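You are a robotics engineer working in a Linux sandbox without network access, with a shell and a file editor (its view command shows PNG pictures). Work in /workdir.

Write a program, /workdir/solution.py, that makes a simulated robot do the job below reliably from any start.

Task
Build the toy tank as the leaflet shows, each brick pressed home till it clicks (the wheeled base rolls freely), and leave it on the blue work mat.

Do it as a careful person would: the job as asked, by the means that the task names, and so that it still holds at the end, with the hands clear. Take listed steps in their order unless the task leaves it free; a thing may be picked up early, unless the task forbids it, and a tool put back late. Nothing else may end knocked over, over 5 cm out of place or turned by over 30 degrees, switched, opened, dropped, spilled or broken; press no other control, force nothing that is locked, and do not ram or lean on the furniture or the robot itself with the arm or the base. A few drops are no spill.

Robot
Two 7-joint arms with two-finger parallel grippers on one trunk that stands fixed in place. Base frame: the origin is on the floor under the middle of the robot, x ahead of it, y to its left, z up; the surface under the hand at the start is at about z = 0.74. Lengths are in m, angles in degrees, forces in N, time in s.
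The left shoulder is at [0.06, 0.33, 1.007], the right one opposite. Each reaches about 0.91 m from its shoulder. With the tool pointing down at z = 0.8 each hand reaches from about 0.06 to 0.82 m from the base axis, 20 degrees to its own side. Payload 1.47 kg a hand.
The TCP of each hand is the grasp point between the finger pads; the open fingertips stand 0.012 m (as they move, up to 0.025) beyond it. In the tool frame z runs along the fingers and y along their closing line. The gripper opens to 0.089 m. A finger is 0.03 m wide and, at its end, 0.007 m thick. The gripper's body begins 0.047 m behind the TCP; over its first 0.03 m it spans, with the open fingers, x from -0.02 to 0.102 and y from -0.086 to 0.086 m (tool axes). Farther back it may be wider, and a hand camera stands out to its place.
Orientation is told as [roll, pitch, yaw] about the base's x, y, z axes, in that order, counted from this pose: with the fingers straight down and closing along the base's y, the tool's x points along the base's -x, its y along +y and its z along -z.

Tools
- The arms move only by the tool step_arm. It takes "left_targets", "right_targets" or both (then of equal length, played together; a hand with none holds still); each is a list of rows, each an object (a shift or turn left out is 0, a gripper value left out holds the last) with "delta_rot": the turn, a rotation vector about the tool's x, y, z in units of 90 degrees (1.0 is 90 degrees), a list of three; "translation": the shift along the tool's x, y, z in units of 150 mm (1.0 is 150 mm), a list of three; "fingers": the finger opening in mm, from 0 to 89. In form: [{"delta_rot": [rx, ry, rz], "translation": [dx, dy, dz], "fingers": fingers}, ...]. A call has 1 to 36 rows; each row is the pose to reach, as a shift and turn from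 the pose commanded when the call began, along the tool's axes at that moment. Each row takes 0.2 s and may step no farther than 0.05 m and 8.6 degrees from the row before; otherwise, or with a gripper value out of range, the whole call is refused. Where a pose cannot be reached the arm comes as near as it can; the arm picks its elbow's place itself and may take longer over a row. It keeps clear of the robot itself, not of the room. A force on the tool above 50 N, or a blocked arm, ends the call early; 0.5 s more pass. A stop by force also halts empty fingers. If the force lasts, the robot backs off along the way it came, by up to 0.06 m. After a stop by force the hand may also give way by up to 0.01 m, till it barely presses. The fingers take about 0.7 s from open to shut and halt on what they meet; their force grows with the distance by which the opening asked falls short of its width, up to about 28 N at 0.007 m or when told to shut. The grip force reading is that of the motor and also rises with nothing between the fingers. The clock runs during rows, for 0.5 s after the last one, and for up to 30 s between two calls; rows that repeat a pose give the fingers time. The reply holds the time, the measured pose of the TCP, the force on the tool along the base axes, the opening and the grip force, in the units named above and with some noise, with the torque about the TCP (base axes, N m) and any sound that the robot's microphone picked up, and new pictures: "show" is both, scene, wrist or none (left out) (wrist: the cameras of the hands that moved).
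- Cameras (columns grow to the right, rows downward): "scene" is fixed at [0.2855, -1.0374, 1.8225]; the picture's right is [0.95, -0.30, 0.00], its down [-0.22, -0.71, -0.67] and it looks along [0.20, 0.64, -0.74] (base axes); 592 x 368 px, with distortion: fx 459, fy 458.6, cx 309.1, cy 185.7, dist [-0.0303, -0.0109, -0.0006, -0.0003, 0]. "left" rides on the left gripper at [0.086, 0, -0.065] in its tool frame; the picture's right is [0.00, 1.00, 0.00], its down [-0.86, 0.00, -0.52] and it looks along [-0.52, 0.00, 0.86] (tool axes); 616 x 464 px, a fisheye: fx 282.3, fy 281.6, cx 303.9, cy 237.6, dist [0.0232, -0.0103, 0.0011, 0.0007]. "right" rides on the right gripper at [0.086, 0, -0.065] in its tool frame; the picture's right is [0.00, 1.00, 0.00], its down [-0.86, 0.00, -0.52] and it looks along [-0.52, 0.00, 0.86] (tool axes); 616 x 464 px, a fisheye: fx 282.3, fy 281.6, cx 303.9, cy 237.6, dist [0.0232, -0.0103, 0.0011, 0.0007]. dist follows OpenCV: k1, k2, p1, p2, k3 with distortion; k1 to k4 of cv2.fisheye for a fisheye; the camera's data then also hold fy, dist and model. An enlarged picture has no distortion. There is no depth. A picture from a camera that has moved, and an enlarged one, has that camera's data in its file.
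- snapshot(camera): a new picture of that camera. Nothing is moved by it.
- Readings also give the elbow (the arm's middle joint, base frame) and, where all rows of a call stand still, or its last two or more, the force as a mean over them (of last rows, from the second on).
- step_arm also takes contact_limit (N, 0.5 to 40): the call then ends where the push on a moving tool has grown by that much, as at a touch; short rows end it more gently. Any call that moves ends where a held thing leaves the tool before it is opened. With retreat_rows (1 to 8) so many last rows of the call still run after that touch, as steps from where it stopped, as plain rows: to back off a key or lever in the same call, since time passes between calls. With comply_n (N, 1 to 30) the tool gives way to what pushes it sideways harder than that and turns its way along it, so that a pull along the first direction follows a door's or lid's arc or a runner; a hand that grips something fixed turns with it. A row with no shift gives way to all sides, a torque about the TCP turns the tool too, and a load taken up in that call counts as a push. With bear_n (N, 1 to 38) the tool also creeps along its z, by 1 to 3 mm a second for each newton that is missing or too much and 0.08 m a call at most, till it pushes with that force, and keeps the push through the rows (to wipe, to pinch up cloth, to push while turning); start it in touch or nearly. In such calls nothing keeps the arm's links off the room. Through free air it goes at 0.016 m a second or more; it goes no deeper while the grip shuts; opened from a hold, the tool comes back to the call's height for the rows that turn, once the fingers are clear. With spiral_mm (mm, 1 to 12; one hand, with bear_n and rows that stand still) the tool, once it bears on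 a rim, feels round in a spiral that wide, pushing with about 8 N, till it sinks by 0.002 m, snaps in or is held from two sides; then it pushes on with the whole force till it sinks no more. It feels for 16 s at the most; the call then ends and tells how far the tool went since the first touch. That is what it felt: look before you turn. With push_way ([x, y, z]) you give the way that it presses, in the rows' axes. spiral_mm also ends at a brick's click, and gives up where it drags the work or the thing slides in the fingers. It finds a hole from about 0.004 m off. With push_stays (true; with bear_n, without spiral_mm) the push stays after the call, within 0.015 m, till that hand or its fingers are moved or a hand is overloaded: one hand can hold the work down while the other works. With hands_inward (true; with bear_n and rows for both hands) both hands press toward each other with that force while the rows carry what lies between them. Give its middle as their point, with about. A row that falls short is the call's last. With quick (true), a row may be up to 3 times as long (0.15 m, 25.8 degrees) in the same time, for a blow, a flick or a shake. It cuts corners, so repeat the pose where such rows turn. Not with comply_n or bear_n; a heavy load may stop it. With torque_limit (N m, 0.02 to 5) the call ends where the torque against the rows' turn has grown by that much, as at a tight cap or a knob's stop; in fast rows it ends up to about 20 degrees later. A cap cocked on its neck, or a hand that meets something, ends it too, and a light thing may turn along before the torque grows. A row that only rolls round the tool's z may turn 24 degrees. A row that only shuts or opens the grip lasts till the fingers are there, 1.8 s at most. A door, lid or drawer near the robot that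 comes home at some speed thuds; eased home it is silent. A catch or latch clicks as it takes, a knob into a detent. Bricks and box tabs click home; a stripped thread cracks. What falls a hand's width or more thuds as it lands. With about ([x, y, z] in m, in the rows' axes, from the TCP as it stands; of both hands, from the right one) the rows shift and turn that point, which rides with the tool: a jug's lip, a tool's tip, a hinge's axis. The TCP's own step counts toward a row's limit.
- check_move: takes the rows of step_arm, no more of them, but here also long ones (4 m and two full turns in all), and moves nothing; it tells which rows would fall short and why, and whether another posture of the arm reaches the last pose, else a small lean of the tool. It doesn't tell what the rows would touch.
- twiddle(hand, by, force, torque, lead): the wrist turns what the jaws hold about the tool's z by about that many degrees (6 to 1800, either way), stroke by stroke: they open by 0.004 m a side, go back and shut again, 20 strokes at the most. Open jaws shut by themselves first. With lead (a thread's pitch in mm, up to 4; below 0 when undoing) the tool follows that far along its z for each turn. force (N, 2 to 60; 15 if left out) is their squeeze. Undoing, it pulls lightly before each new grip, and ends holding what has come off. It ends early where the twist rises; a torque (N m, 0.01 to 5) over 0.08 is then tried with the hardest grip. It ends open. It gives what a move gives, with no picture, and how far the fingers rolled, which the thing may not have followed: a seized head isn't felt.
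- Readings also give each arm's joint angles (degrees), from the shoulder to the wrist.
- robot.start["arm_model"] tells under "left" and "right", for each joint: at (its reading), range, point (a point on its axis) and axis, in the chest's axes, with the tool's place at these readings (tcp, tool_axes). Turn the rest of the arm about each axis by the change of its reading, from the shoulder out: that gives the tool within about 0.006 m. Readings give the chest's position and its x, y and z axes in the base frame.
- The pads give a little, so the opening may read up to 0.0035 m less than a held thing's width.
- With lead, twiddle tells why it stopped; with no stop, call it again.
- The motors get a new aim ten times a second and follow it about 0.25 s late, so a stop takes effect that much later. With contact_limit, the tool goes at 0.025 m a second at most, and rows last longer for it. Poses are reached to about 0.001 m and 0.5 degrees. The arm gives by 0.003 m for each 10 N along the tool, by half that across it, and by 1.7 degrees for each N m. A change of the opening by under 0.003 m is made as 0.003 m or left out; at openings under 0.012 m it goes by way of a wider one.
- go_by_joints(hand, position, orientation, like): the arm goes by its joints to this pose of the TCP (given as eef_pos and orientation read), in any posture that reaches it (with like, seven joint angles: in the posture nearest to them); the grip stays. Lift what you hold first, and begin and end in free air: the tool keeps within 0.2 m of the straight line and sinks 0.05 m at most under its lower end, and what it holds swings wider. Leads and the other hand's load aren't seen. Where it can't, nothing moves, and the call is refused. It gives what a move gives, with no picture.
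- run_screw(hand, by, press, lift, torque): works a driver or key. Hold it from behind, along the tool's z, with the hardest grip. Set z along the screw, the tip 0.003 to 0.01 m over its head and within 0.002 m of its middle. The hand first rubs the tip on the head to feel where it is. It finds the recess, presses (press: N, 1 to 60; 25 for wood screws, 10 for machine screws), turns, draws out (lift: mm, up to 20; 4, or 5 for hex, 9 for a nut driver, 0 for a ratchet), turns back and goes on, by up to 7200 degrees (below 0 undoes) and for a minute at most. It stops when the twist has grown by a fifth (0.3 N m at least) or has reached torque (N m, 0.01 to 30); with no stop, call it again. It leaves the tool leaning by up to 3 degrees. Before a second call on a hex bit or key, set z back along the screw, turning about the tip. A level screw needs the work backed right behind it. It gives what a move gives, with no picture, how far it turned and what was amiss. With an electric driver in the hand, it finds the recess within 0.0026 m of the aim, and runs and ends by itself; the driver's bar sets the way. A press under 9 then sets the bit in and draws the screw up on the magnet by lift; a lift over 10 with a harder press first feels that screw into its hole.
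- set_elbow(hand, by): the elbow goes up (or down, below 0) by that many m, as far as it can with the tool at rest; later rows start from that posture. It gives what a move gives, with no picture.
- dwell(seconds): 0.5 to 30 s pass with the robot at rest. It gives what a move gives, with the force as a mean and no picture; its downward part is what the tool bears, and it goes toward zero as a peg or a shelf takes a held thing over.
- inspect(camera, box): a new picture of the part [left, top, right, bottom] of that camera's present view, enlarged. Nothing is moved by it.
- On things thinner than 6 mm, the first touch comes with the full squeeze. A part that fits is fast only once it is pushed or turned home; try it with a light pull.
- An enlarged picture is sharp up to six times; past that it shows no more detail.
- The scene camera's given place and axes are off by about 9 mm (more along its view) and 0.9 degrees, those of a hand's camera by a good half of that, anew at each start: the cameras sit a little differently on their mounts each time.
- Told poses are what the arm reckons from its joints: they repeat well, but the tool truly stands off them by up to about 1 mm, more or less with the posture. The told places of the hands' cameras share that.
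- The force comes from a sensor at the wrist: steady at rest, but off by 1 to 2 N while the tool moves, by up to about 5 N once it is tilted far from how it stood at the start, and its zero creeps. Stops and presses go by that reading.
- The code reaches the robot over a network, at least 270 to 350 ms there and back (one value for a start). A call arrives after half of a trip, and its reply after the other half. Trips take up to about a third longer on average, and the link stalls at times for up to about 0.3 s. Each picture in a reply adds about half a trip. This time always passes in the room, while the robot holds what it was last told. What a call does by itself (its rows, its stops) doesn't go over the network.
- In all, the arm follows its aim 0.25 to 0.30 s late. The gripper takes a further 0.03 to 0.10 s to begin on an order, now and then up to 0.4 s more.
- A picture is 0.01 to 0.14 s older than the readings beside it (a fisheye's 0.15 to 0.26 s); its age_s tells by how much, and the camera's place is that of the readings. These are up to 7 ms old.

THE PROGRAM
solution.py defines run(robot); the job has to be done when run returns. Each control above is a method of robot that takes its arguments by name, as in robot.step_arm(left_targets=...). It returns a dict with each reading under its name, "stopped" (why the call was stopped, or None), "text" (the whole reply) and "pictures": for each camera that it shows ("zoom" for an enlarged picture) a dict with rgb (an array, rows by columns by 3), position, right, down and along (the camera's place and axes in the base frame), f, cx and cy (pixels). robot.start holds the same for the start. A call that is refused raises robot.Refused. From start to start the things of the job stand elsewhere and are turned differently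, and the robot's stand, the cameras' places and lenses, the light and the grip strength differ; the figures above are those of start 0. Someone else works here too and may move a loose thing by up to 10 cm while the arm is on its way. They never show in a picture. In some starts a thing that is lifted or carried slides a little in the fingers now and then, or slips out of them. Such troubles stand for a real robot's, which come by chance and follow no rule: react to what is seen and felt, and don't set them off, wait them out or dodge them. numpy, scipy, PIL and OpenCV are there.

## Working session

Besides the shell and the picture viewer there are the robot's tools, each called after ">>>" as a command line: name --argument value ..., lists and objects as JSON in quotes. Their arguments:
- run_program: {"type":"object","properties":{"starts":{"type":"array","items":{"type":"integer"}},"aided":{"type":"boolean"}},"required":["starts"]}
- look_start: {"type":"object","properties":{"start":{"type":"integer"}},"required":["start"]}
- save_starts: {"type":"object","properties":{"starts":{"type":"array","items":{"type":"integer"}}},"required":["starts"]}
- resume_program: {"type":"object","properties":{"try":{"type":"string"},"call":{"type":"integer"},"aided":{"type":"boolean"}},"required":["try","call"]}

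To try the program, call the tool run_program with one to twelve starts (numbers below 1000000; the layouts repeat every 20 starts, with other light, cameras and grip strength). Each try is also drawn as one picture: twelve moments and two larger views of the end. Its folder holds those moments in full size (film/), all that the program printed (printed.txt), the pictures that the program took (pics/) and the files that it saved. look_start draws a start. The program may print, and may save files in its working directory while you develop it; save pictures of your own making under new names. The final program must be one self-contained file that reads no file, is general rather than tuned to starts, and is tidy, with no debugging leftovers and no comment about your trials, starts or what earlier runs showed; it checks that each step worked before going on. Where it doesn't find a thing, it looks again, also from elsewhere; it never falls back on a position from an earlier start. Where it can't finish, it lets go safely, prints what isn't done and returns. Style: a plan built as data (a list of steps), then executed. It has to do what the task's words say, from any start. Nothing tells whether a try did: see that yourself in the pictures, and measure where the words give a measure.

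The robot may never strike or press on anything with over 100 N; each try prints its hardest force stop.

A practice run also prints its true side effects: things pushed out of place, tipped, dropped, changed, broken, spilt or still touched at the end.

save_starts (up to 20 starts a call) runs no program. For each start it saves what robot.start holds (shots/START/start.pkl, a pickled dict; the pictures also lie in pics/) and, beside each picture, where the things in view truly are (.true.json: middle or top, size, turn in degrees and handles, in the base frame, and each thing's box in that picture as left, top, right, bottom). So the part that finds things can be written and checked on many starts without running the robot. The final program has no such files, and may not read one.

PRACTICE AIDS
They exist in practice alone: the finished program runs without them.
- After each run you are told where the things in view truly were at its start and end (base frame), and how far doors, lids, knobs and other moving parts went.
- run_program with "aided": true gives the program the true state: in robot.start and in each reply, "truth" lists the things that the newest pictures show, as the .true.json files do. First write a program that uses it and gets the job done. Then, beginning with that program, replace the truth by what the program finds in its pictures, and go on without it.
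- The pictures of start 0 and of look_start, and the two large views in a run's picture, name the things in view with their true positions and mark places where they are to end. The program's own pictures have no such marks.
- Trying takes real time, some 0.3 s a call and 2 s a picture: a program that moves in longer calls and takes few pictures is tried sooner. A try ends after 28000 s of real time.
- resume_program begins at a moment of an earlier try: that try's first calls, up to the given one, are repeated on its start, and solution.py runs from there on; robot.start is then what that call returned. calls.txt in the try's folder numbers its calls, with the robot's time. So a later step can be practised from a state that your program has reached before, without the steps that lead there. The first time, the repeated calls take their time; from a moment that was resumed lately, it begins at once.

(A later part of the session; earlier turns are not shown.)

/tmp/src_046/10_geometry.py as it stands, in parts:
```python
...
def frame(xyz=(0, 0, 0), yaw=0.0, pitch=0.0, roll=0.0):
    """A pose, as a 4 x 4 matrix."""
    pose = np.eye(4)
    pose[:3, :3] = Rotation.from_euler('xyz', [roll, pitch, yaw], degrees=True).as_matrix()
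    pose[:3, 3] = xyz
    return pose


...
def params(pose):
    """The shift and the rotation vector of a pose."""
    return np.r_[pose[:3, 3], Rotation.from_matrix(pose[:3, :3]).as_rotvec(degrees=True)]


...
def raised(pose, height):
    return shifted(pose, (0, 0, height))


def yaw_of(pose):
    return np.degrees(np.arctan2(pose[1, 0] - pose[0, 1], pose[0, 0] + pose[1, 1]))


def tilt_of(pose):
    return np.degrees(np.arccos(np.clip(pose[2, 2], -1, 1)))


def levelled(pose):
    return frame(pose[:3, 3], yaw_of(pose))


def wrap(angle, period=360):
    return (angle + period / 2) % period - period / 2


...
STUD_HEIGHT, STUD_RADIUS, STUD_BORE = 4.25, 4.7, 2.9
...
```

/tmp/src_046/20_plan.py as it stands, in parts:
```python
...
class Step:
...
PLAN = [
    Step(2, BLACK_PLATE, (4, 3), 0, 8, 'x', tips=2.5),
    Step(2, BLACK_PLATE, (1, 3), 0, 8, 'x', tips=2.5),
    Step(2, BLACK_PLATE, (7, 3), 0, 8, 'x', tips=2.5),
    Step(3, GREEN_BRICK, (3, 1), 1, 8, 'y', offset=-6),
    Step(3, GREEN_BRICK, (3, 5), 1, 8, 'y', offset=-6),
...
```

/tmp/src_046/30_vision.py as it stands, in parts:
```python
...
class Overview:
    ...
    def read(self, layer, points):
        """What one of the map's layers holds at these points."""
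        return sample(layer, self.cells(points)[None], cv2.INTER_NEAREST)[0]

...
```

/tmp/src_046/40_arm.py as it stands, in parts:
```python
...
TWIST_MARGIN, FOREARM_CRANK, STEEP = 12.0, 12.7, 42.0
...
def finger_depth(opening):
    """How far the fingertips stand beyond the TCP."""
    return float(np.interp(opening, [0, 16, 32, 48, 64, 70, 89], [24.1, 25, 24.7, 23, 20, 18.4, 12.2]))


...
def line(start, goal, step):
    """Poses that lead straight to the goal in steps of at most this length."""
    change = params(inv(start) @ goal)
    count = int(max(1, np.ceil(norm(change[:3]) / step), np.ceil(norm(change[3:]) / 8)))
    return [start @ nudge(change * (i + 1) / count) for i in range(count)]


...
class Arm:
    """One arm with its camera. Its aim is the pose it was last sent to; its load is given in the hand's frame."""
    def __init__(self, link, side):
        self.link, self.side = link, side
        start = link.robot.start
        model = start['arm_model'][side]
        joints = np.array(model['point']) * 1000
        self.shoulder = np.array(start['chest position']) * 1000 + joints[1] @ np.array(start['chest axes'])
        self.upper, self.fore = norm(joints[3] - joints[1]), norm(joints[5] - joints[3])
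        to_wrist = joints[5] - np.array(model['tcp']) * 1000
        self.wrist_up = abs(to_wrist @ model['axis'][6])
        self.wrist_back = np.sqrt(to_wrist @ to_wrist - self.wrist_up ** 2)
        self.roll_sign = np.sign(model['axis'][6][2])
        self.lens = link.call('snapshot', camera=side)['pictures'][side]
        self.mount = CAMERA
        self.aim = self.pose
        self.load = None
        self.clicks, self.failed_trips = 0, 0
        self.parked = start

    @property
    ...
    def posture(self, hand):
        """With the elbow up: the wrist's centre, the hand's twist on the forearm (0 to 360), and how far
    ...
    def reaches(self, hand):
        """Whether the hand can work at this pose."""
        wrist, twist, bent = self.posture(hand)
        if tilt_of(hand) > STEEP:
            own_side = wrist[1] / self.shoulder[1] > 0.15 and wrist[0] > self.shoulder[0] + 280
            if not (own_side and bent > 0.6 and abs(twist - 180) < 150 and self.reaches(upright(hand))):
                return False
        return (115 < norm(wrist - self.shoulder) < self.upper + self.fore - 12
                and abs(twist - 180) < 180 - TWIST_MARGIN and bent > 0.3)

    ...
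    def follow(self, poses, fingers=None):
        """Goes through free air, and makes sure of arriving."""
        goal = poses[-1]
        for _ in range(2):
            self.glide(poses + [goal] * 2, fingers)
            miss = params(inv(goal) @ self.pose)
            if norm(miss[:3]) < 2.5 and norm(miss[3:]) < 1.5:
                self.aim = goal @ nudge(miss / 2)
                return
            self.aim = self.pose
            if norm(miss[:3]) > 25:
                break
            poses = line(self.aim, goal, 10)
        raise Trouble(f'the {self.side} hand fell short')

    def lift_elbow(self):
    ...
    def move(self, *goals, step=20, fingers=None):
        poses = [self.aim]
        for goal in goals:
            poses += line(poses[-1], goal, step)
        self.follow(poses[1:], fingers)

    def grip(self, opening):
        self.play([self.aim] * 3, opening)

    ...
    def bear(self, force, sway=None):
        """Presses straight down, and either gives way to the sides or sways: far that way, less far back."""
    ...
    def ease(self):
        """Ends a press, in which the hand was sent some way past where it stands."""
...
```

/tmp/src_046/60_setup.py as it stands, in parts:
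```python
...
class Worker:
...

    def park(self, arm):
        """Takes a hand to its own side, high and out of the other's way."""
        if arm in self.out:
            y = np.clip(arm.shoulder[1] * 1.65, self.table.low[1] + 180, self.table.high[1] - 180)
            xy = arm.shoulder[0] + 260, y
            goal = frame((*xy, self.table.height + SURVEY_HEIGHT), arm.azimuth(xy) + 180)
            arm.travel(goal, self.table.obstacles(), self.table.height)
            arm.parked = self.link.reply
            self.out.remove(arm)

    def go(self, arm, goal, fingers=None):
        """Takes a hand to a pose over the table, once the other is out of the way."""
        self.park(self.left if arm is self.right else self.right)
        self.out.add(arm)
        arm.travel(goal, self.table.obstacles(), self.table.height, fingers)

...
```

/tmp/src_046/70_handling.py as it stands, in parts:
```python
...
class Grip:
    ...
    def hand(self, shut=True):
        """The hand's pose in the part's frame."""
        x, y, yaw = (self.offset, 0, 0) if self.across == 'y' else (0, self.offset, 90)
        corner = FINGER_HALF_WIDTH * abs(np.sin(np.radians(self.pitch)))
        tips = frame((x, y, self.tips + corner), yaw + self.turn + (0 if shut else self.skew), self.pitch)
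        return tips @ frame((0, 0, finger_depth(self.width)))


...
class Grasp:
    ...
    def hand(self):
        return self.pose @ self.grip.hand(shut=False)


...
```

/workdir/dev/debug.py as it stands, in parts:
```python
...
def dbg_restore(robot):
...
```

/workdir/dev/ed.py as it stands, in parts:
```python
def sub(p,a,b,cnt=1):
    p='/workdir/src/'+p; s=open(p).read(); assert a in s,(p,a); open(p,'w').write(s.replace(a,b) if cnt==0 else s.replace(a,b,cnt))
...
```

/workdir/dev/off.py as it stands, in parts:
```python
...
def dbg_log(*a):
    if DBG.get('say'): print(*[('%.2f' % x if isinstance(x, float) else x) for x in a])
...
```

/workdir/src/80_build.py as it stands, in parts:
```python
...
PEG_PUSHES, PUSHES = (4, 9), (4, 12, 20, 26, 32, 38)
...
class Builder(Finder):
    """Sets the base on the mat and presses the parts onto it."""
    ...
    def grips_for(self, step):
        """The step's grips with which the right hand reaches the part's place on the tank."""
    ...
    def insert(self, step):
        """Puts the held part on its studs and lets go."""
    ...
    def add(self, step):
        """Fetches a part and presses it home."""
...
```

```bash
cd /workdir && cat dev/debug.py | head -150; cat dev/t_go.py
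```

```text
import pickle, time
np.set_printoptions(precision=2, suppress=True, linewidth=200)
DBG = dict(log=None, n=0, pics=[], t0=time.time(), link=None)
def dbg_log(*a):
    if DBG['log'] is None: DBG['log'] = open('log.txt', 'w')
    t = DBG['link'].reply['time'] if DBG['link'] else 0
    print('[%.0f|%.0f]' % (t, time.time() - DBG['t0']), *[('%.2f' % x if isinstance(x, float) else x) for x in a], file=DBG['log'], flush=True)
def dbg_reply(arm, reply):
    DBG['link'] = arm.link
    extra = [l for l in reply['text'].split('\n') if l and not l.startswith(('left_', 'right_', 'chest', 'time', 'right joints allow', 'left joints allow'))]
    extra = [l for l in extra if 'grown by' not in l and not l.startswith('stops so far')]
    if extra: dbg_log('  reply', arm.side, ' | '.join(extra)[:300])
    if 'out of reach' in reply['text'] or DBG.get('joints'): dbg_log('  joints', np.array(reply[arm.side + '_joint angles']), params(arm.pose), 'twist', arm.posture(arm.pose)[1], np.array(reply[arm.side + '_elbow']) * 1000)
def dbg_picture(arm, what, picture, hand, a, b):
    DBG['n'] += 1
    p = dict(picture); p['rgb'] = cv2.imencode('.png', p['rgb'])[1]
    pickle.dump(dict(side=arm.side, what=what, picture=p, hand=hand, mount=arm.mount, opening=arm.opening, a=a, b=b, t=arm.link.reply['time'], joints=arm.link.reply[arm.side + '_joint angles']), open('p%03d.pkl' % DBG['n'], 'wb'))
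def dbg_guess(kind, pose, merit, score, share, shown, light):
    dbg_log('    guess', DBG['n'], kind.name, pose[:3, 3], 'merit %.0f score %.2f share %.2f shown %.0f' % (merit, score, share, shown))
def dbg_found(view, thing):
    dbg_log('  found', DBG['n'], thing and (thing.kind.name, thing.pose[:3, 3], round(yaw_of(thing.pose), 1)))
def dbg_draw(view, items, name):
    im = np.ascontiguousarray((255 * (view.rgb / 255.) ** 0.6).astype(np.uint8))
    for i, (pose, shape) in enumerate(items):
        others = [it for j, it in enumerate(items) if j != i]
        for u in view.edges(pose, shape, others)[1]:
            cv2.circle(im, tuple(np.round(u * 16).astype(int).tolist()), 9, ((255, 0, 0), (0, 255, 255), (255, 0, 255))[i % 3], -1, cv2.LINE_AA, 4)
    cv2.imwrite('v%03d_%s.jpg' % (DBG['n'], name), im[..., ::-1], [cv2.IMWRITE_JPEG_QUALITY, 93])
def dbg_overview(o, table):
    im = np.clip(o.colours, 0, 255).astype(np.uint8); im[~o.seen] //= 3
    for m, c in ((o.top, (0, 255, 0)), (o.mat, (0, 255, 255))):
        cv2.drawContours(im, cv2.findContours(m.astype(np.uint8), cv2.RETR_LIST, cv2.CHAIN_APPROX_NONE)[0], -1, c, 1)
    for P, c in [(table.leaflet, (255, 0, 255)), (table.strange, (255, 0, 0))] + [(apply(t.pose, t.kind.footprint), (255, 255, 0)) for t in table.things]:
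        for u in o.cells(P): cv2.circle(im, tuple(u.round().astype(int).tolist()), 1, c, -1)
    cv2.imwrite('o%03d.jpg' % DBG['n'], im[::-1, ::-1, ::-1])
def dbg_checkpoint(w, n, name=None):
    T = w.table; pack = lambda t: t and (t.kind.name, t.pose)
    pickle.dump(dict(table={**T.__dict__, 'things': [pack(t) for t in T.things], 'stock': None, 'dropped': {}, 'site': pack(T.site)}, n=n, calls=DBG['calls'],
                     arms={a.side: {k: v for k, v in a.__dict__.items() if k not in ('link', 'load', 'parked')} | dict(load=pack(a.load), out=a in w.out) for a in (w.left, w.right)}),
                open('ck%d.pkl' % DBG['calls'], 'wb'))
    dbg_log('CHECKPOINT', name or n, 'call', DBG['calls'])
def dbg_restore(robot):
    st = pickle.loads(CK); n = st['n']; K = {k.name: k for k in [BASE] + [s.kind for s in PLAN]}; K['tank'] = tank_after(PLAN[:max(n, 0)]); un = lambda p: p and Thing(K[p[0]], p[1])
    w = Builder.__new__(Builder); w.link = Link(robot); w.out = set(); DBG['link'] = w.link; DBG['calls'] = st['calls']
    for side, d in st['arms'].items():
        a = Arm.__new__(Arm); a.__dict__.update(d); a.link = w.link; a.load = un(d['load']); a.failed_trips = 0; a.parked = {side + '_eef_pos': [0.32, 0.545 * (1 if side == 'left' else -1), 1.0], side + '_orientation': [0, 0, 140 * (-1 if side == 'left' else 1)], side + '_joint angles': [0, -18, 30 * (1 if side == 'left' else -1), 127, 0, 69, 0]}; setattr(w, side, a)
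        if d['out']: w.out.add(a)
    T = w.table = Table(); stock = T.stock; T.__dict__.update(st['table'])
    if 'loose' in st['table']: T.things = T.loose + ([('tank', T.tank[1])] if T.tank else []); del T.loose, T.tank
    T.things = [un(p) for p in T.things]; T.site = T.site and Thing(tank_after(PLAN), T.site[1])
    T.stock = stock if n < 0 else [K['tank']] + [s.kind for s in PLAN[n:]]
    w.tank = next((t for t in T.things if t.kind is K['tank']), None); w.placed = None; w.done = PLAN[:max(n, 0)]; w.clicks_before = w.right.clicks; T.dropped = {}
    if 'left_eef_pos' not in w.link.reply: w.link.call('dwell', seconds=0.5)
    return w, n
def dbg_hunt(table, kind, xy):
    pickle.dump(dict(table={**table.__dict__, 'things': [(t.kind.name, t.pose) for t in table.things], 'stock': len(table.stock), 'dropped': {}, 'site': None}, kind=kind.name, xy=xy, n=DBG['n']), open('h%03d.pkl' % DBG['n'], 'wb'))
run_all = run
def run(robot):
    if 'CK' not in globals(): return run_all(robot)
    w, n = dbg_restore(robot)
    jobs = ([w.set_base] if n < 0 else []) + [partial(w.add, s) for s in PLAN[max(n, 0):]] + [w.finish]
    for job in jobs:
        t = w.attempt(job)
        if t: dbg_log('GAVE UP', t); return
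```

```bash
cd /workdir && cat src/75_strays.py | sed -n 1,260p; ls runs | grep 046
```

```text
# ---------------------------------------------------------------------------------- dropped parts

HUNT_RADIUS = 54.0
AT_REST = (0.3, 0.3, 0.1, 0.3, 0.3, 0.3)
SLOPES = np.array(sorted(np.linspace(-0.7, 0.7, 29), key=abs), np.float32)
QUARTER_TURNS = [nudge((0, 0, 0, *turn)) for turn in Rotation.create_group('O').as_rotvec(degrees=True)]


def lying_poses(kind):
    """The part on each of its faces, a peg also propped up, at all headings and with its middle at the origin."""
    sides = [frame(pitch=90) @ frame(yaw=spin) for spin in np.arange(0, kind.period, 22.5 if kind.round else 90)]
    sides += [frame(pitch=pitch) for pitch in (30, 60, 120, 150) if kind.peg]
    step = np.degrees(2.4 / norm([*kind.half, kind.height / 2]))
    for face, period in [(frame(), kind.period), (frame(roll=180), kind.period)] + [(side, 360) for side in sides]:
        for yaw in np.arange(0, period, step):
            yield face @ frame(-kind.middle), frame(yaw=yaw)


def settle(relief, cells, points, heading):
    """How high and how tilted a solid through these points comes to rest, with its middle over each cell."""
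    points = points[np.argsort(points[:, 2])]
    feet = points[np.unique((points[:, :2] / 4).round(), axis=0, return_index=True)[1]].astype(np.float32)
    under = cells[:, None] + (apply(heading, feet)[:, :2] / RELIEF_CELL).round().astype(int)
    gaps = relief[under[..., 0], under[..., 1]] - feet[:, 2]
    slopes = np.zeros((len(cells), 2), np.float32)
    uneven = np.flatnonzero(np.ptp(gaps + feet[:, 2], axis=1) > 1)
    longer = np.ptp(feet[:, :2], axis=0).argmax()
    for axis in (longer, 1 - longer, longer):
        level = gaps[uneven] + slopes[uneven, axis, None] * feet[:, axis]
        slopes[uneven, axis] = SLOPES[np.argmin([(level - slope * feet[:, axis]).max(1) for slope in SLOPES], 0)]
        gaps[uneven] = level - slopes[uneven, axis, None] * feet[:, axis]
    turns = np.c_[np.arctan(slopes[:, 1]), -np.arctan(slopes[:, 0]), np.zeros(len(cells))] @ heading[:3, :3].T
    return gaps.max(1), Rotation.from_rotvec(turns).as_matrix()


def fit_loose(views, thing, blockers, prior, ranges=FIT_RANGES):
    """The pose nearby that fits a part which may lie any way, and the share of its edges that were found."""
    middle, back = thing.pose @ frame(thing.kind.middle), frame(-thing.kind.middle)
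    sights = [(view, thing.shape, blockers, lambda x, camera=view.camera: (camera, about(middle, x) @ back))
              for view in views]
    x, share = adjust(sights, prior, ranges)
    return Thing(thing.kind, about(middle, x) @ back), share


def stray_guesses(views, table, kind, xy):
    """For each way that a part may lie near a place, where the edges bear that out best; the likeliest first."""
    span = int((HUNT_RADIUS + 75) / RELIEF_CELL)
    relief = table.relief(xy - span * RELIEF_CELL, 2 * span + 1)
    cells = grid(range(-span, span), range(-span, span)).reshape(-1, 3)[:, :2].astype(int)
    cells = cells[norm(cells, axis=1) < HUNT_RADIUS / RELIEF_CELL]
    guesses = []
    for face, heading in lying_poses(kind):
        heights, tilts = settle(relief, cells + span, apply(face, kind.shape.outline()), heading)
        pose = shifted(heading @ face, (*xy, np.median(heights)))
        origins = np.c_[xy + cells * RELIEF_CELL, heights] + tilts @ (heading @ face)[:3, 3]
        supports = [view.support(pose, kind.shape, origins - pose[:3, 3], tilts=tilts) for view in views]
        scores = sum((score - 0.15) * shown ** 0.5 for score, shown in supports)
        best = scores.argmax()
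        pose[:3, :3], pose[:3, 3] = tilts[best] @ pose[:3, :3], origins[best]
        guesses.append((scores[best], Thing(kind, pose)))
    return [guess for _, guess in sorted(guesses, key=lambda guess: -guess[0])]


def find_stray(views, table, kind, xy):
    """A part of this kind that has come to rest any way up, on the table or on known things, near a place; or None."""
    for view in views:
        view.map_edges(view.scale(frame((*xy, table.height + 20))), 0.7)
        for thing in table.things:
            pose, share = view.locate(thing.pose, thing.shape, 8)
            if share > 0.5:
                thing.pose = pose
                view.discount(pose, thing.shape)
    blockers = table.neighbours(xy)
    found, best = None, 0
    for guess in stray_guesses(views, table, kind, xy)[:30]:
        guess, _ = fit_loose(views, guess, blockers, (5, 5, 3, 8, 8, 8), (3, 2, 2, 1.2, 1.2, 0.7))
        shares = np.array([fit_loose([view], guess, blockers, AT_REST, (0.7, 0.5))[1] for view in views])
        fresh, shown = np.transpose([np.hstack(view.support(guess.pose, kind.shape, np.zeros((1, 3)), blockers))
                                     for view in views])
        merit = (shares - 0.5) @ shown
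        dbg_log('    stray merit %.0f' % merit, shares, fresh, shown.round(), apply(guess.pose, kind.middle), guess.pose[2, :3])  # DBG
        if merit > best and shares.min() > FAIR_FIT and shares.max() > GOOD_FIT and fresh.max() > 0.2:
            if kind.is_tank or any(kind.colour in colours_of(view, guess.pose, kind.shape, table.white, blockers)
                                   for view in views):
                found, best = guess, merit
    for view in views: dbg_draw(view, [(found.pose, kind.shape)] if found else [], 'stray%d' % views.index(view))  # DBG
    return found


@dataclass
class Turning:
    """A way to take a part as it lies, and to set it down with the same or another face up."""
    hold: np.ndarray        # the hand's pose in the part's frame
    width: float
    rest: np.ndarray        # the part's pose when set down at the origin
    last: bool              # whether the part then stands
    merit: float


def turns_to_upright(kind, up):
    """How many quarter turns in the hand it takes until a part stands, when this axis of it points up."""
    if abs(up[2]) > 0.7:
        return 0 if up[2] > 0 else 3
    return 1 if 2 * kind.half @ np.abs(up[1::-1]) < WIDEST - 20 else 2


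def turnings(thing, floor):
    """The ways to bring a part nearer to standing on the table that keep the hand off the floor, the best first."""
    kind, outline, ways = thing.kind, thing.shape.outline(), []
    spin = np.degrees(np.arctan2(thing.pose[2, 1], thing.pose[2, 0]))
    spins = [0] if not kind.round else [spin] if abs(thing.pose[2, 2]) < 0.7 else [0, 30, 60]
    for box in (frame(yaw=spin) @ quarter for spin in spins for quarter in QUARTER_TURNS):
        points = apply(inv(box), outline)
        low, high = points.min(0), points.max(0)
        width = high[1] - low[1]
        if (thing.pose @ box)[2, 2] < 0.7 or width > WIDEST - 20:
            continue
        faces = [points[np.abs(points[:, 1] - y) < 0.3] for y in (low[1], high[1])]
        topples = np.degrees(np.arctan2(high[2] - low[2], high[0] - low[0]))
        for turn in [0, 90] + [90 - lean for lean in (10, 20, 30) if lean + 18 < topples]:
            rest = frame(pitch=turn) @ inv(box) @ frame(-kind.middle)
            rest = raised(rest, -apply(rest, outline)[:, 2].min())
            left = turns_to_upright(kind, -box[:3, 0] if turn else box[:3, 2])
            if turn and left >= turns_to_upright(kind, box[:3, 2]):
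                continue
            for pitch, x, z in product((-27, -20, -10, 0, 10, 20), np.linspace(low[0] - 8, high[0] + 8, 15),
                                       np.arange(max(low[2], high[2] - 24), high[2], 1.5)):
                tips = frame((x, (low[1] + high[1]) / 2, z), pitch=pitch)
                hold = box @ tips @ frame((0, 0, finger_depth(width)))
                bite = min(face[np.abs(face[:, 0]) < FINGER_HALF_WIDTH - 1, 2].max(initial=0)
                           for face in (apply(inv(tips), face) for face in faces))
                if bite > 2.5 and lowest(thing.pose @ hold, width) > floor + 0.7 and lowest(rest @ hold, width) > 0.7:
                    lever = norm(apply(inv(box @ tips), kind.middle) - (0, 0, 4))
                    ease = min(bite, 9) - lever / 10 - (90 - turn) % 90 / 10 - (abs(pitch) + abs(pitch + turn)) / 40
                    ways.append(Turning(hold, width, rest, left == 0, ease - 30 * left))
    return sorted(ways, key=lambda way: -way.merit)


class Finder(Mover):
    """Finds the parts, also those that have been moved or dropped, and gets them into the right hand."""

    def hunt(self, kind, xy, turn):
        """Looks from two sides for a part that may lie any way."""
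        table = self.table
        views = [self.look_from(xy, 140, side).closeup((*xy, table.height + 20), HUNT_RADIUS + kind.half.max() + 15)
                 for side in (turn, turn + 120)]
        dbg_hunt(table, kind, xy)  # DBG
        thing = find_stray(views, table, kind, xy)
        dbg_log('  hunt', DBG['n'], kind.name, xy, turn, thing and apply(thing.pose, kind.middle), thing and thing.pose[2, :3])  # DBG
        if thing:
            table.things.append(thing)
            table.strange = table.strange[cKDTree(thing.outline()[:, :2]).query(table.strange[:, :2])[0] > 30]

    def searches(self, kind):
        """Looks for a kind of part in ever more places, and pauses after each look."""
        table = self.table
        yield
        if kind in table.dropped:
            place = table.dropped[kind]
            spots = sorted(table.strange_spots(), key=lambda spot: norm(spot - place))
            for turn, spot in product((0, 60), [spot for spot in spots[:2] if norm(spot - place) < 170] + [place]):
                yield self.hunt(kind, spot, turn)
        yield self.look_at_strange()
        for shift, turn in ((-40, 60), 0), ((40, -50), 60), ((0, 110), 30):
            table.things = table.tanks()
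            yield self.survey(shift)
            yield self.look_at_strange()
            ends = [apply(tank.pose, (x, 0, 0))[:2] for tank in table.tanks() for x in (-45, 45)]
            for spot in table.strange_spots()[:4] + (ends if kind in table.dropped else []):
                yield self.hunt(kind, spot, turn)

    def find(self, kind):
        """Accounts for all things of this kind. Returns one that has to be stood up, or else the handiest."""
        table, found = self.table, []
        for _ in self.searches(kind):
            found = [thing for thing in table.things if thing.kind is kind]
            if len(found) == table.stock.count(kind):
                break
        if not found:
            raise Missing(f'no {kind.name} was found')
        return min(found, key=lambda thing: (table.stands(thing), self.right.distance(thing.xy)))

    def turning_for(self, thing):
        """A hand, a way for it to take a part that does not stand on the table, and where to set that down."""
        table, kind = self.table, thing.kind
        others = table.obstacles(thing)
        others = others[norm(others[:, :2] - thing.xy, axis=1) < 330]
        points = np.vstack([others, thing.outline()])
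        arms, hopeless = sorted((self.left, self.right), key=lambda arm: arm.distance(thing.xy)), set()
        for way, arm in product(turnings(thing, table.ground(thing.outline()).max()), arms):
            hand, lean = thing.pose @ way.hold, (arm, round(tilt_of(way.rest @ way.hold)))
            if (lean not in hopeless and arm.reaches(hand) and arm.reaches(raised(hand, LOOK_HEIGHT))
                    and clearance(hand, way.width, others) > 1
                    and all(clearance(raised(hand, up), way.width + 12, points) > 1 for up in (0, 8, 16, 30))):
                later = turnings(Thing(kind, way.rest), 0)[:1]
                with suppress(Trouble):
                    return arm, way, self.free_spot(
                        arm, hand, Thing(kind, inv(way.hold)), way.width,
                        lambda pose: way.last or all(self.right.reaches(pose @ then.hold) for then in later), way.rest)
                hopeless.add(lean)
        table.things.remove(thing)
        raise Trouble(f'the {kind.name} cannot be gripped as it lies', thing.xy)

    def stand_up(self, thing):
        """Takes a part from where it fell, and sets it on a free spot: upright, or a quarter turn nearer to that."""
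        table, kind = self.table, thing.kind
        arm, way, spot = self.turning_for(thing)
        dbg_log('stand up', arm.side, kind.name, way.width, way.merit, 'pick', params(thing.pose @ way.hold), 'put', params(way.rest @ way.hold), 'up', way.rest[2, :3], 'at', spot[:2, 3])  # DBG
        self.go(arm, raised(thing.pose @ way.hold, LOOK_HEIGHT), way.width + 12)
        table.things.remove(thing)
        table.dropped[kind] = thing.xy
        view = arm.closeup(apply(thing.pose, kind.middle), norm(kind.half) + 22)
        blockers = table.neighbours(thing.xy)
        steps = np.arange(-5, 5.1)
        start = view.search([thing.pose], kind.shape, grid(steps, steps).reshape(-1, 3), blockers)
        seen, share = fit_loose([view], Thing(kind, start), blockers, (5, 5, 0.8, 3, 3, 3))
        pose = seen.pose
        dbg_log('  close look', params(inv(thing.pose) @ pose), share)  # DBG
        dbg_draw(view, [(pose, kind.shape)], 'pick')  # DBG
        if share < FAIR_FIT:
            raise Trouble(f'the {kind.name} is not where it was', thing.xy)
        hand = shifted(thing.pose @ way.hold, apply(pose, kind.middle) - apply(thing.pose, kind.middle))
        arm.move(raised(hand, LOOK_HEIGHT), raised(hand, 30))
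        if arm.touch((22, 3), (30, 1.2)):
            if arm.pose[2, 3] > hand[2, 3] + 3:
                raise Trouble(f'the fingers did not get down beside the {kind.name}', thing.xy)
            arm.move(raised(arm.aim, 0.7))
        self.take_hold(arm, kind, hand, way.hold, way.width)
        arm.move(raised(hand, CARRY_HEIGHT))
        self.put_down(arm, spot)
        table.beware(Thing(kind, spot).outline()[::10])
        table.dropped[kind] = apply(spot, kind.middle)[:2]
        self.look_at(table.dropped[kind], 190)

    def standing(self, kind):
        """The handiest thing of this kind, once all of them stand on the table."""
        for _ in range(6):
            thing = self.find(kind)
            if self.table.stands(thing):
                self.table.dropped.pop(kind, None)
                return thing
            self.stand_up(thing)
        raise Trouble(f'the {kind.name} could not be stood up')

    def fetch(self, grips):
        """Gets a part into the right hand by one of these grips."""
        table, kind = self.table, grips[0].kind
        for _ in range(5):
            thing = self.standing(kind)
            grasp = self.grasp_for(self.right, thing, grips)
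            if grasp and (kind is BASE or table.stands_level(thing)):
                dbg_log('fetch', kind.name, thing.xy, grasp.grip.turn, grasp.opening, grasp.merit)  # DBG
                self.pick(self.right, thing, grasp)
                return
            self.shift(thing, grips)
        raise Trouble(f'the {kind.name} could not be fetched')
046_start40
046_start41
046_start42
046_start43
046_start45
046_start47
046_start48
046_start49
046_start50
046_start52
046_start53
046_start54
```

```bash
cd /workdir && grep -n -B8 -A8 "other arm" runs/046_start42/log.txt | cut -c1-260 | head -50; grep -l "other arm" runs/*/log.txt
```

```text
418-[698|804]   reply right heard: click
419-[698|804]     bear 29.00 [ 0.09 -0.22 -1.67 -0.53 -0.3   0.28] [ 0.86  4.06 28.  ] 1
420-[704|810]   eased [-0.64 -0.27 -1.38  0.27 -0.2  -0.02] [0.42 1.47 1.1 ]
421-[707|814]   tank [-0.17 -0.19 -0.11 -0.    0.   -0.07] 0.83
422-[707|814]   check [ 0.    0.   -0.29  0.11 -0.11  0.  ] 0.90
423-[707|815] CHECKPOINT 4 call 358
424-[707|815] STEP 4 green 2x6 brick
425-[707|815] fetch green 2x6 brick [329.23 313.27] 0 47.60 7.60
426:[715|818]   reply right right hand out of reach, approached as far as the arm can: row 7 (row 7: the arm would meet the other arm; short by 0.018 m and 5.0 degrees)
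427-[715|818]   joints [ 57.6  55.7  16.6  58.3 -15.   68.   -4.1] [ 336.8   302.6   824.5     0.12   -0.34 -103.1 ] twist 190.36 [ 191.9  -94.  1131.1]
428:[716|819]   reply right right hand out of reach, approached as far as the arm can: row 1 (row 1: the arm would meet the other arm; short by 0.009 m and 2.0 degrees)
429-[716|819]   joints [ 57.6  55.5  16.6  58.5 -15.   67.8  -3.9] [ 336.7   302.5   824.5     0.21   -0.27 -103.2 ] twist 190.26 [ 191.9  -94.  1131.1]
430-[716|819] TROUBLE the right hand fell short
431-[720|821] STEP 4 green 2x6 brick
432-[720|821] fetch green 2x6 brick [329.23 313.27] 0 47.60 7.60
433:[721|822]   reply right right hand out of reach, approached as far as the arm can: row 1 (row 1: the arm would meet the other arm; short by 0.015 m and 4.0 degrees)
434-[721|822]   joints [ 58.4  54.1  17.1  52.1 -14.5  75.5  -5.5] [ 335.8   305.2   878.8     0.22   -0.27 -102.2 ] twist 191.14 [ 187.   -95.1 1138.1]
435-[721|822] TROUBLE the right hand fell short
436-[738|833] STEP 4 green 2x6 brick
437-[738|833] fetch green 2x6 brick [329.23 313.27] 0 47.60 7.60
438:[748|839]   reply right right hand out of reach, approached as far as the arm can: row 5 (row 5: the arm would meet the other arm; short by 0.016 m and 1.0 degrees)
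439-[748|839]   joints [ 57.3  55.   17.6  59.7 -15.4  67.3  -7.1] [329.2  303.3  824.4    0.01   0.16 -99.2 ] twist 193.88 [ 191.9  -94.8 1133.9]
440:[749|840]   reply right right hand out of reach, approached as far as the arm can: row 1 (row 1: the arm would meet the other arm; short by 0.008 m and 0.0 degrees)
441-[749|840]   joints [ 57.2  54.8  17.6  60.1 -15.4  67.   -7.1] [329.1  303.2  824.4    0.1    0.23 -99.2 ] twist 193.89 [ 191.9  -96.1 1135.1]
442-[749|840] TROUBLE the right hand fell short
443-[752|842] STEP 4 green 2x6 brick
444-[752|842] fetch green 2x6 brick [329.23 313.27] 0 47.60 7.60
445:[753|842]   reply right right hand out of reach, approached as far as the arm can: row 1 (row 1: the arm would meet the other arm; short by 0.013 m and 1.0 degrees)
446-[753|842]   joints [ 58.1  53.2  17.9  53.8 -14.7  74.7  -7.9] [329.8  305.7  879.2    0.1    0.23 -99.2 ] twist 193.84 [ 185.9  -96.9 1143.2]
447-[753|842] TROUBLE the right hand fell short
448-[769|851] STEP 4 green 2x6 brick
449-[769|851] fetch green 2x6 brick [329.23 313.27] 0 47.60 7.60
450:[779|858]   reply right right hand out of reach, approached as far as the arm can: row 5 (row 5: the arm would meet the other arm; short by 0.016 m and 1.0 degrees)
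451-[779|858]   joints [ 56.6  55.8  18.7  58.4 -16.4  68.2  -7.3] [333.3  303.3  825.4   -0.23   0.1  -99.1 ] twist 194.32 [ 195.2  -94.9 1130.8]
452:[781|859]   reply right right hand out of reach, approached as far as the arm can: row 1 (row 1: the arm would meet the other arm; short by 0.008 m and 0.0 degrees)
453-[781|859]   joints [ 56.6  55.7  18.7  58.8 -16.4  67.9  -7.1] [332.3  302.8  823.7   -0.23   0.1  -99.1 ] twist 194.26 [ 195.2  -94.9 1130.8]
454-[781|859] TROUBLE the right hand fell short
455-[784|861] STEP 4 green 2x6 brick
456-[784|861] fetch green 2x6 brick [329.23 313.27] 0 47.60 7.60
457:[786|862]   reply right right hand out of reach, approached as far as the arm can: row 1 (row 1: the arm would meet the other arm; short by 0.014 m and 1.0 degrees)
458-[786|862]   joints [ 59.   53.3  15.7  53.1 -12.8  75.1  -8.9] [332.   304.6  878.6   -0.23   0.1  -99.1 ] twist 194.16 [ 184.   -94.9 1140.9]
459-[786|862] TROUBLE the right hand fell short
460-[803|873] STEP 4 green 2x6 brick
461-[803|873] fetch green 2x6 brick [329.23 313.27] 0 47.60 7.60
462:[812|878]   reply right right hand out of reach, approached as far as the arm can: row 5 (row 5: the arm would meet the other arm; short by 0.017 m and 1.0 degrees)
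463-[812|878]   joints [ 56.5  55.3  18.7  59.9 -16.8  67.3  -6.4] [331.5  301.6  822.2   -0.01  -0.16 -99.4 ] twist 193.78 [ 193.7  -96.  1132.9]
464:[813|879]   reply right right hand out of reach, approached as far as the arm can: row 1 (row 1: the arm would meet the other arm; short by 0.009 m and 1.0 degrees)
465-[813|879]   joints [ 56.4  55.   18.8  60.4 -16.8  66.9  -6.4] [331.6  301.5  822.3    0.23  -0.1  -99.4 ] twist 193.77 [ 194.1  -96.8 1133.8]
466-[813|879] TROUBLE the right hand fell short
467-[817|881] STEP 4 green 2x6 brick
runs/032_start22/log.txt
runs/039_start31/log.txt
runs/046_start42/log.txt
```

```bash
cd /workdir && awk '/STEP 5 /,/STEP 6 /' runs/046_start41/log.txt | cut -c1-150 | grep -v "load\|lower\|tank " | head -90; grep -n "def sloped_brick" -A22 src/10_geometry.py
```

```text
[698|701] STEP 5 green slope
[698|701] shift left green slope [666.71 224.79] y 0 0
[713|709]   close look green slope [ 0.75  1.24 -0.33  0.04  0.14 -0.11] 0.90
[720|712]   reply left stopped in row 15 (left hand): the force on the tool changed by as much as was asked; the commanded pose now lies on the row's 
[720|712]   table touch True 0.73 [0.1 0.2 1.9]
[723|716]   gripped 63.70 63.60 20.20 [ 0.12  0.3  -0.67  0.3  -0.2   0.2 ]
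[733|722]   reply left stopped in row 13 (left hand): the force on the tool changed by as much as was asked; the commanded pose now lies on the row's 
[737|724] fetch green slope [444.94 158.34] 0 79.60 7.72
[743|726]   elbow left 117.79 [ -82.   374.  1264.9] [ -57.9  317.9 1280.1]
[751|731]   close look green slope [ 0.27 -0.52 -0.29  0.03  0.09 -0.22] 0.87
[757|733]   reply right stopped in row 15 (right hand): the force on the tool changed by as much as was asked; the commanded pose now lies on the row'
[757|733]   table touch True 1.83 [-0.4 -0.7  2.4]
[760|735]   gripped 63.70 63.60 19.50 [-0.21  0.01 -0.88  0.1   0.    0.12]
[766|739]   elbow right -55.92 [ 250.9 -244.1 1218.1] [ 235.1 -225.  1223.8]
[771|744] CHECKPOINT h05 call 423
[779|752]     lined [ 0.23 -0.66  6.23 -0.01 -0.08  0.25] [ 0.2 -0.6  0.5]
[781|754]     bear 4.00 [ 0.05  0.25  3.53 -0.01 -0.08  0.15] [ 0.75 -1.92  4.  ] 0
[786|759]     bear 4.00 [-0.06 -0.34  3.35 -0.22  0.32  0.25] [0.58 0.01 3.2 ] 0
[788|761]     bear 20.30 [-0.16 -0.38  1.24  0.28  0.23  0.26] [ 0.71 -3.62 17.1 ] 0
[790|763]     bear 29.00 [-0.42 -0.37 -0.65  0.08  0.42  0.26] [ 0.45 -4.28 28.8 ] 0
[795|769]   eased [ 0.36  0.44 -0.25 -0.72  0.42  0.55] [ 0.54 -3.3   2.8 ]
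[795|771]   seen [ 1.49 -0.27 -0.2  -0.66 -0.04 -0.36]
[800|775]   check [-0.   -0.    1.08  0.28 -0.18 -0.  ] 0.95
[807|779]     push 4 [-0.4   0.96  0.68  0.1  -0.   -0.2 ] [ 0.51 -1.69  4.3 ] 0
[808|780]     push 12 [-0.16  1.17  0.18  0.4  -0.1  -0.2 ] [ 0.38 -4.28 12.1 ] 0
[810|783]     push 20 [ 0.32  1.01 -0.22  1.   -0.1  -0.2 ] [ 0.49 -3.31 19.  ] 0
[812|785]     push 26 [ 0.05  0.94 -0.32  1.4  -0.2  -0.19] [ 0.56 -3.   25.  ] 0
[814|788]     push 32 [ 0.57  0.64 -0.62  1.8  -0.2  -0.19] [ 0.34 -3.56 31.4 ] 0
[816|790]     push 38 [-0.5   0.79 -0.82  2.2  -0.21 -0.29] [ 0.49 -2.72 37.2 ] 0
[826|800]   check [-0.   -0.    0.24 -0.01 -0.94  0.  ] 0.93
[833|804]     push 4 [ 0.1   0.08 -0.02 -0.   -0.1  -0.1 ] [ 0.47 -1.56  3.1 ] 0
[835|805]     push 12 [ 0.2   0.25 -0.22  0.3  -0.1  -0.1 ] [ 0.35 -3.12 11.  ] 0
[837|807]     push 20 [ 0.01  0.13 -0.32  0.5  -0.3   0.4 ] [ 0.33 -2.18 17.9 ] 0
[839|809]     push 26 [-0.44  0.15 -0.42  0.7  -0.2   0.4 ] [ 0.46 -2.95 25.  ] 0
[841|810]     push 32 [-0.08  0.18 -0.52  0.6  -0.1   0.  ] [ 0.39 -2.09 30.8 ] 0
[842|812]     push 38 [-0.17  0.   -0.52  1.1  -0.1   0.  ] [ 0.31 -0.65 36.  ] 0
[852|822]   check [-0.   -0.    0.16 -0.04 -0.83  0.  ] 0.91
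[859|825]     push 4 [-0.05  0.35 -0.02 -0.2  -0.2   0.15] [ 0.7  -1.94  4.3 ] 0
[861|827]     push 12 [ 0.14  0.48 -0.22  0.1  -0.2   0.25] [ 0.68 -3.33 11.2 ] 0
[863|829]     push 20 [-0.37  0.19 -0.32  0.9  -0.1   0.25] [ 0.56 -3.14 18.8 ] 0
[865|830]     push 26 [ 0.07  0.17 -0.42  1.3  -0.1   0.25] [ 0.58 -2.92 24.7 ] 0
[867|833]     push 32 [-0.25  0.01 -0.52  1.8  -0.1   0.25] [ 0.6  -3.28 30.8 ] 0
[869|835]     push 38 [-0.97 -0.04 -0.72  2.2  -0.2   0.25] [ 0.56 -3.14 36.6 ] 0
[878|846]   check [-0.   -0.    0.33  0.04 -0.69  0.  ] 0.93
[886|850]     push 4 [ 0.18 -0.14  0.08  0.2  -0.1  -0.17] [ 0.62 -0.14  0.7 ] 0
[888|852]     push 12 [ 0.26  0.39 -0.42  0.8  -0.2  -0.07] [ 0.58 -1.75 10.8 ] 0
[890|854]     push 20 [-0.04  0.68 -0.22  0.8  -0.   -0.07] [ 0.42 -2.59 18.3 ] 0
[891|856]     push 26 [-0.09  0.59 -0.32  1.3  -0.   -0.07] [ 0.51 -1.48 24.  ] 0
[893|858]     push 32 [-0.05  0.45 -0.32  1.5  -0.1  -0.07] [ 0.68 -3.33 30.7 ] 0
[895|861]     push 38 [-0.02  0.32 -0.42  2.   -0.1  -0.07] [ 0.54 -2.2  36.3 ] 0
[906|873]   check [-0.   -0.    0.08 -0.07 -0.58  0.  ] 0.94
[906|873] TROUBLE the green slope did not click home
[925|993]     stray merit -30 [0.29 0.59] [0.2  0.32] [213. 165.] [616.25 -66.83 800.04] [-0.8   0.04 -0.59]
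[925|993]     stray merit -22 [0.32 0.6 ] [0.22 0.31] [214. 165.] [616.23 -66.97 800.44] [-0.81  0.02 -0.59]
[925|993]     stray merit 8 [0.3  0.72] [0.2  0.32] [351. 360.] [613.45 -61.12 794.17] [0.02 0.06 1.  ]
[925|993]     stray merit 293 [0.92 0.92] [0.39 0.36] [337. 360.] [611.52 -59.97 791.02] [ 0. -0.  1.]
[925|993]       colour [0.309, 0.54, 0.026]
[925|993]       colour [0.117, 0.75, 0.002]
[925|993]     stray merit -20 [0.53 0.37] [0.27 0.19] [123. 187.] [606.52 -45.47 816.41] [ 0.83  0.1  -0.54]
[925|993]     stray merit -41 [0.33 0.47] [0.26 0.27] [218. 165.] [616.12 -66.54 799.85] [-0.84  0.04 -0.54]
[925|993]     stray merit -30 [0.26 0.55] [0.18 0.18] [154. 166.] [612.99 -62.23 795.84] [-0.54 -0.05 -0.84]
[925|993]     stray merit -29 [0.42 0.42] [0.22 0.21] [157. 214.] [603.38 -47.72 815.83] [ 0.83 -0.02 -0.55]
[925|993]     stray merit -22 [0.24 0.66] [0.22 0.4 ] [155. 111.] [612.98 -62.4  794.92] [-0.51  0.02 -0.86]
[925|993]     stray merit -68 [0.23 0.58] [0.18 0.29] [358. 360.] [614.77 -62.32 795.87] [-0.01  0.05  1.  ]
[925|993]     stray merit -74 [0.35 0.41] [0.21 0.22] [316. 318.] [606.95 -46.76 809.15] [0.55 0.15 0.82]
[925|994]     stray merit -13 [0.52 0.42] [0.3  0.19] [155. 188.] [606.53 -44.87 817.29] [ 0.83  0.07 -0.55]
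[925|994]     stray merit -87 [0.37 0.38] [0.2  0.19] [330. 340.] [607.75 -47.84 806.55] [0.55 0.03 0.84]
[925|994]     stray merit -75 [0.35 0.37] [0.23 0.23] [313. 219.] [612.9  -61.21 799.89] [ 1.   -0.02 -0.03]
[925|994]     stray merit -135 [0.26 0.36] [0.21 0.23] [365. 360.] [616.47 -65.42 795.14] [-0.    0.03  1.  ]
[925|994]     stray merit -87 [0.45 0.25] [0.32 0.12] [119. 329.] [608.39 -78.07 799.48] [ 1.    0.02 -0.02]
[925|994]     stray merit -25 [0.48 0.37] [0.27 0.18] [123. 186.] [605.63 -45.48 816.87] [ 0.82  0.17 -0.55]
[925|994]     stray merit -22 [0.37 0.53] [0.23 0.14] [212. 137.] [614.76 -63.17 798.24] [-0.82  0.06 -0.57]
[925|994]     stray merit -3 [0.31 0.6 ] [0.19 0.27] [115. 193.] [613.55 -62.7  797.71] [-0.53 -0.04 -0.84]
[925|994]     stray merit -64 [0.11 0.68] [0.11 0.43] [283. 252.] [637.5  -66.48 807.81] [-0.54 -0.84 -0.05]
[925|994]     stray merit -76 [0.36 0.4 ] [0.22 0.21] [315. 318.] [606.72 -46.93 809.11] [0.56 0.1  0.82]
[925|994]     stray merit -65 [0.31 0.49] [0.21 0.19] [321. 231.] [615.86 -66.34 797.41] [ 1.   -0.04  0.06]
[925|995]     stray merit -45 [0.34 0.38] [0.24 0.22] [166. 165.] [616.51 -66.93 799.22] [-0.85 -0.01 -0.52]
[925|995]     stray merit -75 [0.52 0.26] [0.35 0.13] [132. 330.] [616.12 -77.88 799.93] [ 1.   -0.04 -0.01]
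[925|995]     stray merit -34 [0.35 0.41] [0.26 0.16] [155. 117.] [613.31 -60.41 795.42] [-0.59  0.09 -0.8 ]
[925|995]     stray merit -79 [0.23 0.59] [0.2  0.27] [350. 164.] [627.85 -54.31 815.66] [-0.02 -1.   -0.01]
[925|995]     stray merit -80 [0.36 0.29] [0.25 0.13] [309. 169.] [621.99 -43.52 816.84] [-0.03  0.97 -0.26]
[925|995]     stray merit -48 [0.28 0.41] [0.19 0.25] [165. 132.] [605.81 -44.66 815.8 ] [-0.82 -0.08 -0.57]
[925|995]     stray merit -47 [0.32 0.42] [0.22 0.21] [205. 137.] [614.05 -62.52 799.53] [-0.83  0.03 -0.55]
[925|995]     stray merit -134 [0.17 0.31] [0.13 0.19] [310. 172.] [628.25 -52.68 817.43] [ 0.  1. -0.]
[925|995]   hunt 93 green slope [611.62 -60.15] 0 [611.52 -59.97 791.02] [ 0. -0.  1.]
[925|995] regrip [ 0.22  0.22  0.52 -0.09 -0.21 -0.09]
[970|1016]   gripped 63.70 63.60 19.60 [-0.19 -0.08  0.24 -0.1   0.1   0.15]
[972|1020]   pull 5.88 [ 0.12 -0.16  5.74 -0.06 -0.16 -0.06] 0.86
[980|1027] STEP 5 green slope
[982|1029]   check [-0.   -0.    0.06 -0.1  -0.65  0.  ] 0.93
247:def sloped_brick(columns, rows, levels):
248-    a, b, top = half(columns), half(rows), levels * LEVEL
249-    outline = [(-a, 0), (a, 0), (a, 7.5), (0, top), (-a, top)]
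250-    return Shape().prism(outline, -b, b).studs(1, rows, top, -PITCH / 2).hollow(a, b)
251-
252-
253-def wheeled_base(columns, rows, levels):
254-    a, b, top = half(columns), half(rows), levels * LEVEL
255-    shape = Shape().box(-a, a, -b, b, top - 9.6, top).studs(columns, rows, top)
256-    for x in (-48, 0, 48):
257-        tyre = [(x + 14 * np.cos(turn), 14 + 14 * np.sin(turn)) for turn in np.arange(16) * np.pi / 8]
258-        shape.prism(tyre, -45, -33, edges=False).prism(tyre, 33, 45, edges=False)
259-    return shape
260-
261-
262-class Kind:
263-    """A kind of part. Its x runs along the tank, and its origin is the middle of its underside."""
264-
265-    def __init__(self, name, colour, form, columns, rows, levels):
266-        self.name, self.colour, self.model = name, colour, (form, columns, rows, levels)
267-        self.shape = form(columns, rows, levels)
268-        self.is_tank = False
269-        self.half = np.array([half(columns), half(rows)])
```

```bash
cd /workdir && cat dev/pushes.py; python dev/pushes.py '04[0-6]*' 2>&1 | tail -40
```

```text
"""pushes.py GLOB: how each step clicked"""
import sys,glob,re,collections
res=collections.defaultdict(list)
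for f in sorted(sum([glob.glob(f'/workdir/runs/{g}/log.txt') for g in sys.argv[1].split(',')],[])):
    step=None; seq=collections.defaultdict(list); prev=None
    for l in open(f):
        if ' STEP ' in l: step=int(l.split()[2])
        w=l.split()
        if len(w)>2 and w[1] in('bear','push'):
            if w[1]=='push' and float(w[2])==4: seq[step].append('p')
            if int(w[-1])>0: seq[step].append(('b' if w[1]=='bear' else '')+'%.0f'%float(w[2]))
    for s,v in seq.items(): res[s].append(''.join(v))
for s in sorted(res): print(s,' '.join(res[s]))
0 p26 p26 p20 p26 p26 p26 p32 p26 p26 p26 p26 p26 p26 p20 p26
1 p26 p32 p32 p32 p32 p32 p32 p32 p32 p32 p32 p26 p26 b29
2 p32 p32 p26 p26 p26 p p32 p32 p32 p26 p26 p32 p32 p32
3 b29 b29 b29 p32 b29 b29 b29 b29 b29 b29 b29 b29 b29 b29
4 b29 b29 b29 p26 b29 b29 b29 b29 b29 b29 b29 b29 b29
5 b29 b29 b29 pppppp b29 b29 b29 b29 b29 b29 b29 b29 b29
6 b4 b4 b4 b4 b4 b4 b4 b4 b6 b4 b4 b8 b4
7 b4 b4 b6 p9 b6 b4 b4 b4 b4 b4 b4 b4
8 ppp9 b4 b6 b6 b8 b4 b4 b8 b4 b4 b4 b4
9 b17 b17 b17 b17 b17 p12 b17 b17 b17 b17 b17 b17
10 b17 b12 b17 b17 b17 p26 b17 b17 b17 b17 p26 p20
11 p12 b12 b17 b12 b17 b12 b12 b17 b12 b12 b17 b17
12 b17 b17 b17 b17 b17 b12 b17 b17 b12 b12 b12 b12
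13 b12 b17 b17 b17 b17 b12 b12 b17 b12 b12 b12 b12
14 b4 b6 b4 b4 b8 b4 b4 b6 b4 b4 b4 b4
15 b14 b14 b10 b14 b14 b4p b10 b14 b10 b14 b14 b10
16 b23 b23 b23 b23 b23 b23 b23 b23 b23 b23 b4p20 b23
17 b4 b8 b6 b6 b8 b8 b4 b8 b4 b4 b4 b4
18 p12 b12 b17 b12 b17 b12 b12 b17 b12 b12 b12 b12
```

```bash
cd /workdir && python - <<'E'
import sys; sys.path.insert(0,'dev')
from ed import *
sub('40_arm.py',"""        self.parked = start
""","""        self.parked = start                     # the readings from when it last stood parked
        self.neighbour = np.full(2, np.inf)     # where the other hand parks
        self.shunned = []                       # the poses that it has fallen short of
""")
sub('40_arm.py',"""        wrist, twist, bent = self.posture(hand)
        if tilt_of(hand) > STEEP:
            own_side""","""        if norm(hand[:2, 3] - self.neighbour) < 200 or any(
                norm(hand[:2, 3] - pose[:2, 3]) < 25 and abs(wrap(yaw_of(hand) - yaw_of(pose))) < 25
                for pose in self.shunned):
            return False
        wrist, twist, bent = self.posture(hand)
        if tilt_of(hand) > STEEP:
            own_side""")
sub('40_arm.py',"""            poses = line(self.aim, goal, 10)
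        raise""","""            poses = line(self.aim, goal, 10)
        self.shunned.append(goal)
        raise""")
sub('60_setup.py',"""    def park(self, arm):""","""    def other(self, arm):
        return self.left if arm is self.right else self.right

    def park(self, arm):""")
sub('60_setup.py',"""            arm.parked = self.link.reply
""","""            arm.parked, self.other(arm).neighbour = self.link.reply, goal[:2, 3]
""")
sub('60_setup.py',"""self.park(self.left if arm is self.right else self.right)""","""self.park(self.other(arm))""")
s=open('dev/debug.py').read()
s=s.replace("a = Arm.__new__(Arm); a.__dict__.update(d);","a = Arm.__new__(Arm); a.neighbour = np.array([320., 480 * (-1 if side == 'left' else 1)]); a.shunned = []; a.__dict__.update(d);")
open('dev/debug.py','w').write(s)
E
grep -n "def wrap" -A4 src/10_geometry.py; grep -n "^import\|^from" src/10_geometry.py; grep "CHECKPOINT h05\|CHECKPOINT h10" runs/046_start4[1359]/log.txt; cat dev/build.py
```

```text
75:def wrap(angle, period=360):
76-    return (angle + period / 2) % period - period / 2
77-
78-
79-def grid(xs, ys):
7:from contextlib import suppress
8:from copy import copy
9:from dataclasses import dataclass
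10:from functools import partial
11:from itertools import islice, product
13:import cv2
14:import numpy as np
15:from numpy.linalg import inv, norm
16:from scipy.spatial import ConvexHull, cKDTree
17:from scipy.spatial.transform import Rotation
runs/046_start41/log.txt:[771|744] CHECKPOINT h05 call 423
runs/046_start41/log.txt:[1354|1351] CHECKPOINT h10 call 715
runs/046_start43/log.txt:[754|723] CHECKPOINT h05 call 390
runs/046_start43/log.txt:[1096|1027] CHECKPOINT h10 call 552
runs/046_start45/log.txt:[560|592] CHECKPOINT h05 call 320
runs/046_start45/log.txt:[816|817] CHECKPOINT h10 call 446
runs/046_start49/log.txt:[693|685] CHECKPOINT h05 call 382
runs/046_start49/log.txt:[912|889] CHECKPOINT h10 call 491
"""build.py [final] [ck.pkl] [extra.py]: joins src/*.py into solution.py; 'final' strips the debug lines."""
import sys, glob, re, base64
final = 'final' in sys.argv[1:]
text = ''.join(open(f).read() for f in sorted(glob.glob('/workdir/src/*.py')))
if final:
    text = re.sub(r'[^\n]*# DBG<.*?# DBG>\n', '', text, flags=re.S)
    text = re.sub(r'[^\n]*# DBG\n', '', text)
else:
    text += open('/workdir/dev/debug.py').read()
    for f in sys.argv[1:]:
        if f.endswith('.pkl'): text += '\nimport base64\nCK = base64.b64decode(%r)\n' % base64.b64encode(open(f, 'rb').read())
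        else: text += '\n' + open(f).read()
compile(text, 'solution.py', 'exec')
open('/workdir/solution.py', 'w').write(text)
```

```bash
cd /workdir && cat > dev/t_slope.py <<'E'
VARIANT = 'A'
Step.force = property(lambda s: 0.62 * (5.0 + 3.0 * s.studs))
def push_home(self, step, share):
    arm, tank, kind = self.right, self.tank, step.kind
    top = tank.pose @ step.slot @ frame((0, share * 24, kind.height))
    if VARIANT == 'A':
        hand = top @ frame((-3.4, 0, STUD_HEIGHT), pitch=4) @ frame((-4.6, 0, finger_depth(0)), yaw_of(inv(top) @ levelled(arm.aim)))
    else:
        from dataclasses import replace
        yaw = yaw_of(self.grips_for(replace(step, across='x'))[0].hand())
        hand = top @ frame((5, 0, finger_depth(0)), yaw)
    arm.move(raised(hand, 30), fingers=0)
    arm.grip(0)
    arm.move(raised(hand, 9))
    clicks = arm.clicks
    for force in PUSHES:
        arm.bear(force)
        dbg_log('    push', force, params(inv(hand) @ arm.pose), arm.force @ tank.pose[:3, :3], arm.clicks - clicks)
        if arm.clicks > clicks:
            break
    arm.ease()
    arm.move(raised(arm.aim, 8), step=2)
    arm.move(raised(hand, 30), fingers=50)
Builder.push_home = push_home
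def run(robot):
    w, n = dbg_restore(robot)
    try: w.add(PLAN[n])
    except Trouble as t: dbg_log('TROUBLE', t)
E
python dev/build.py runs/046_start41/ck423.pkl dev/t_slope.py
```

```text
(no output)
```

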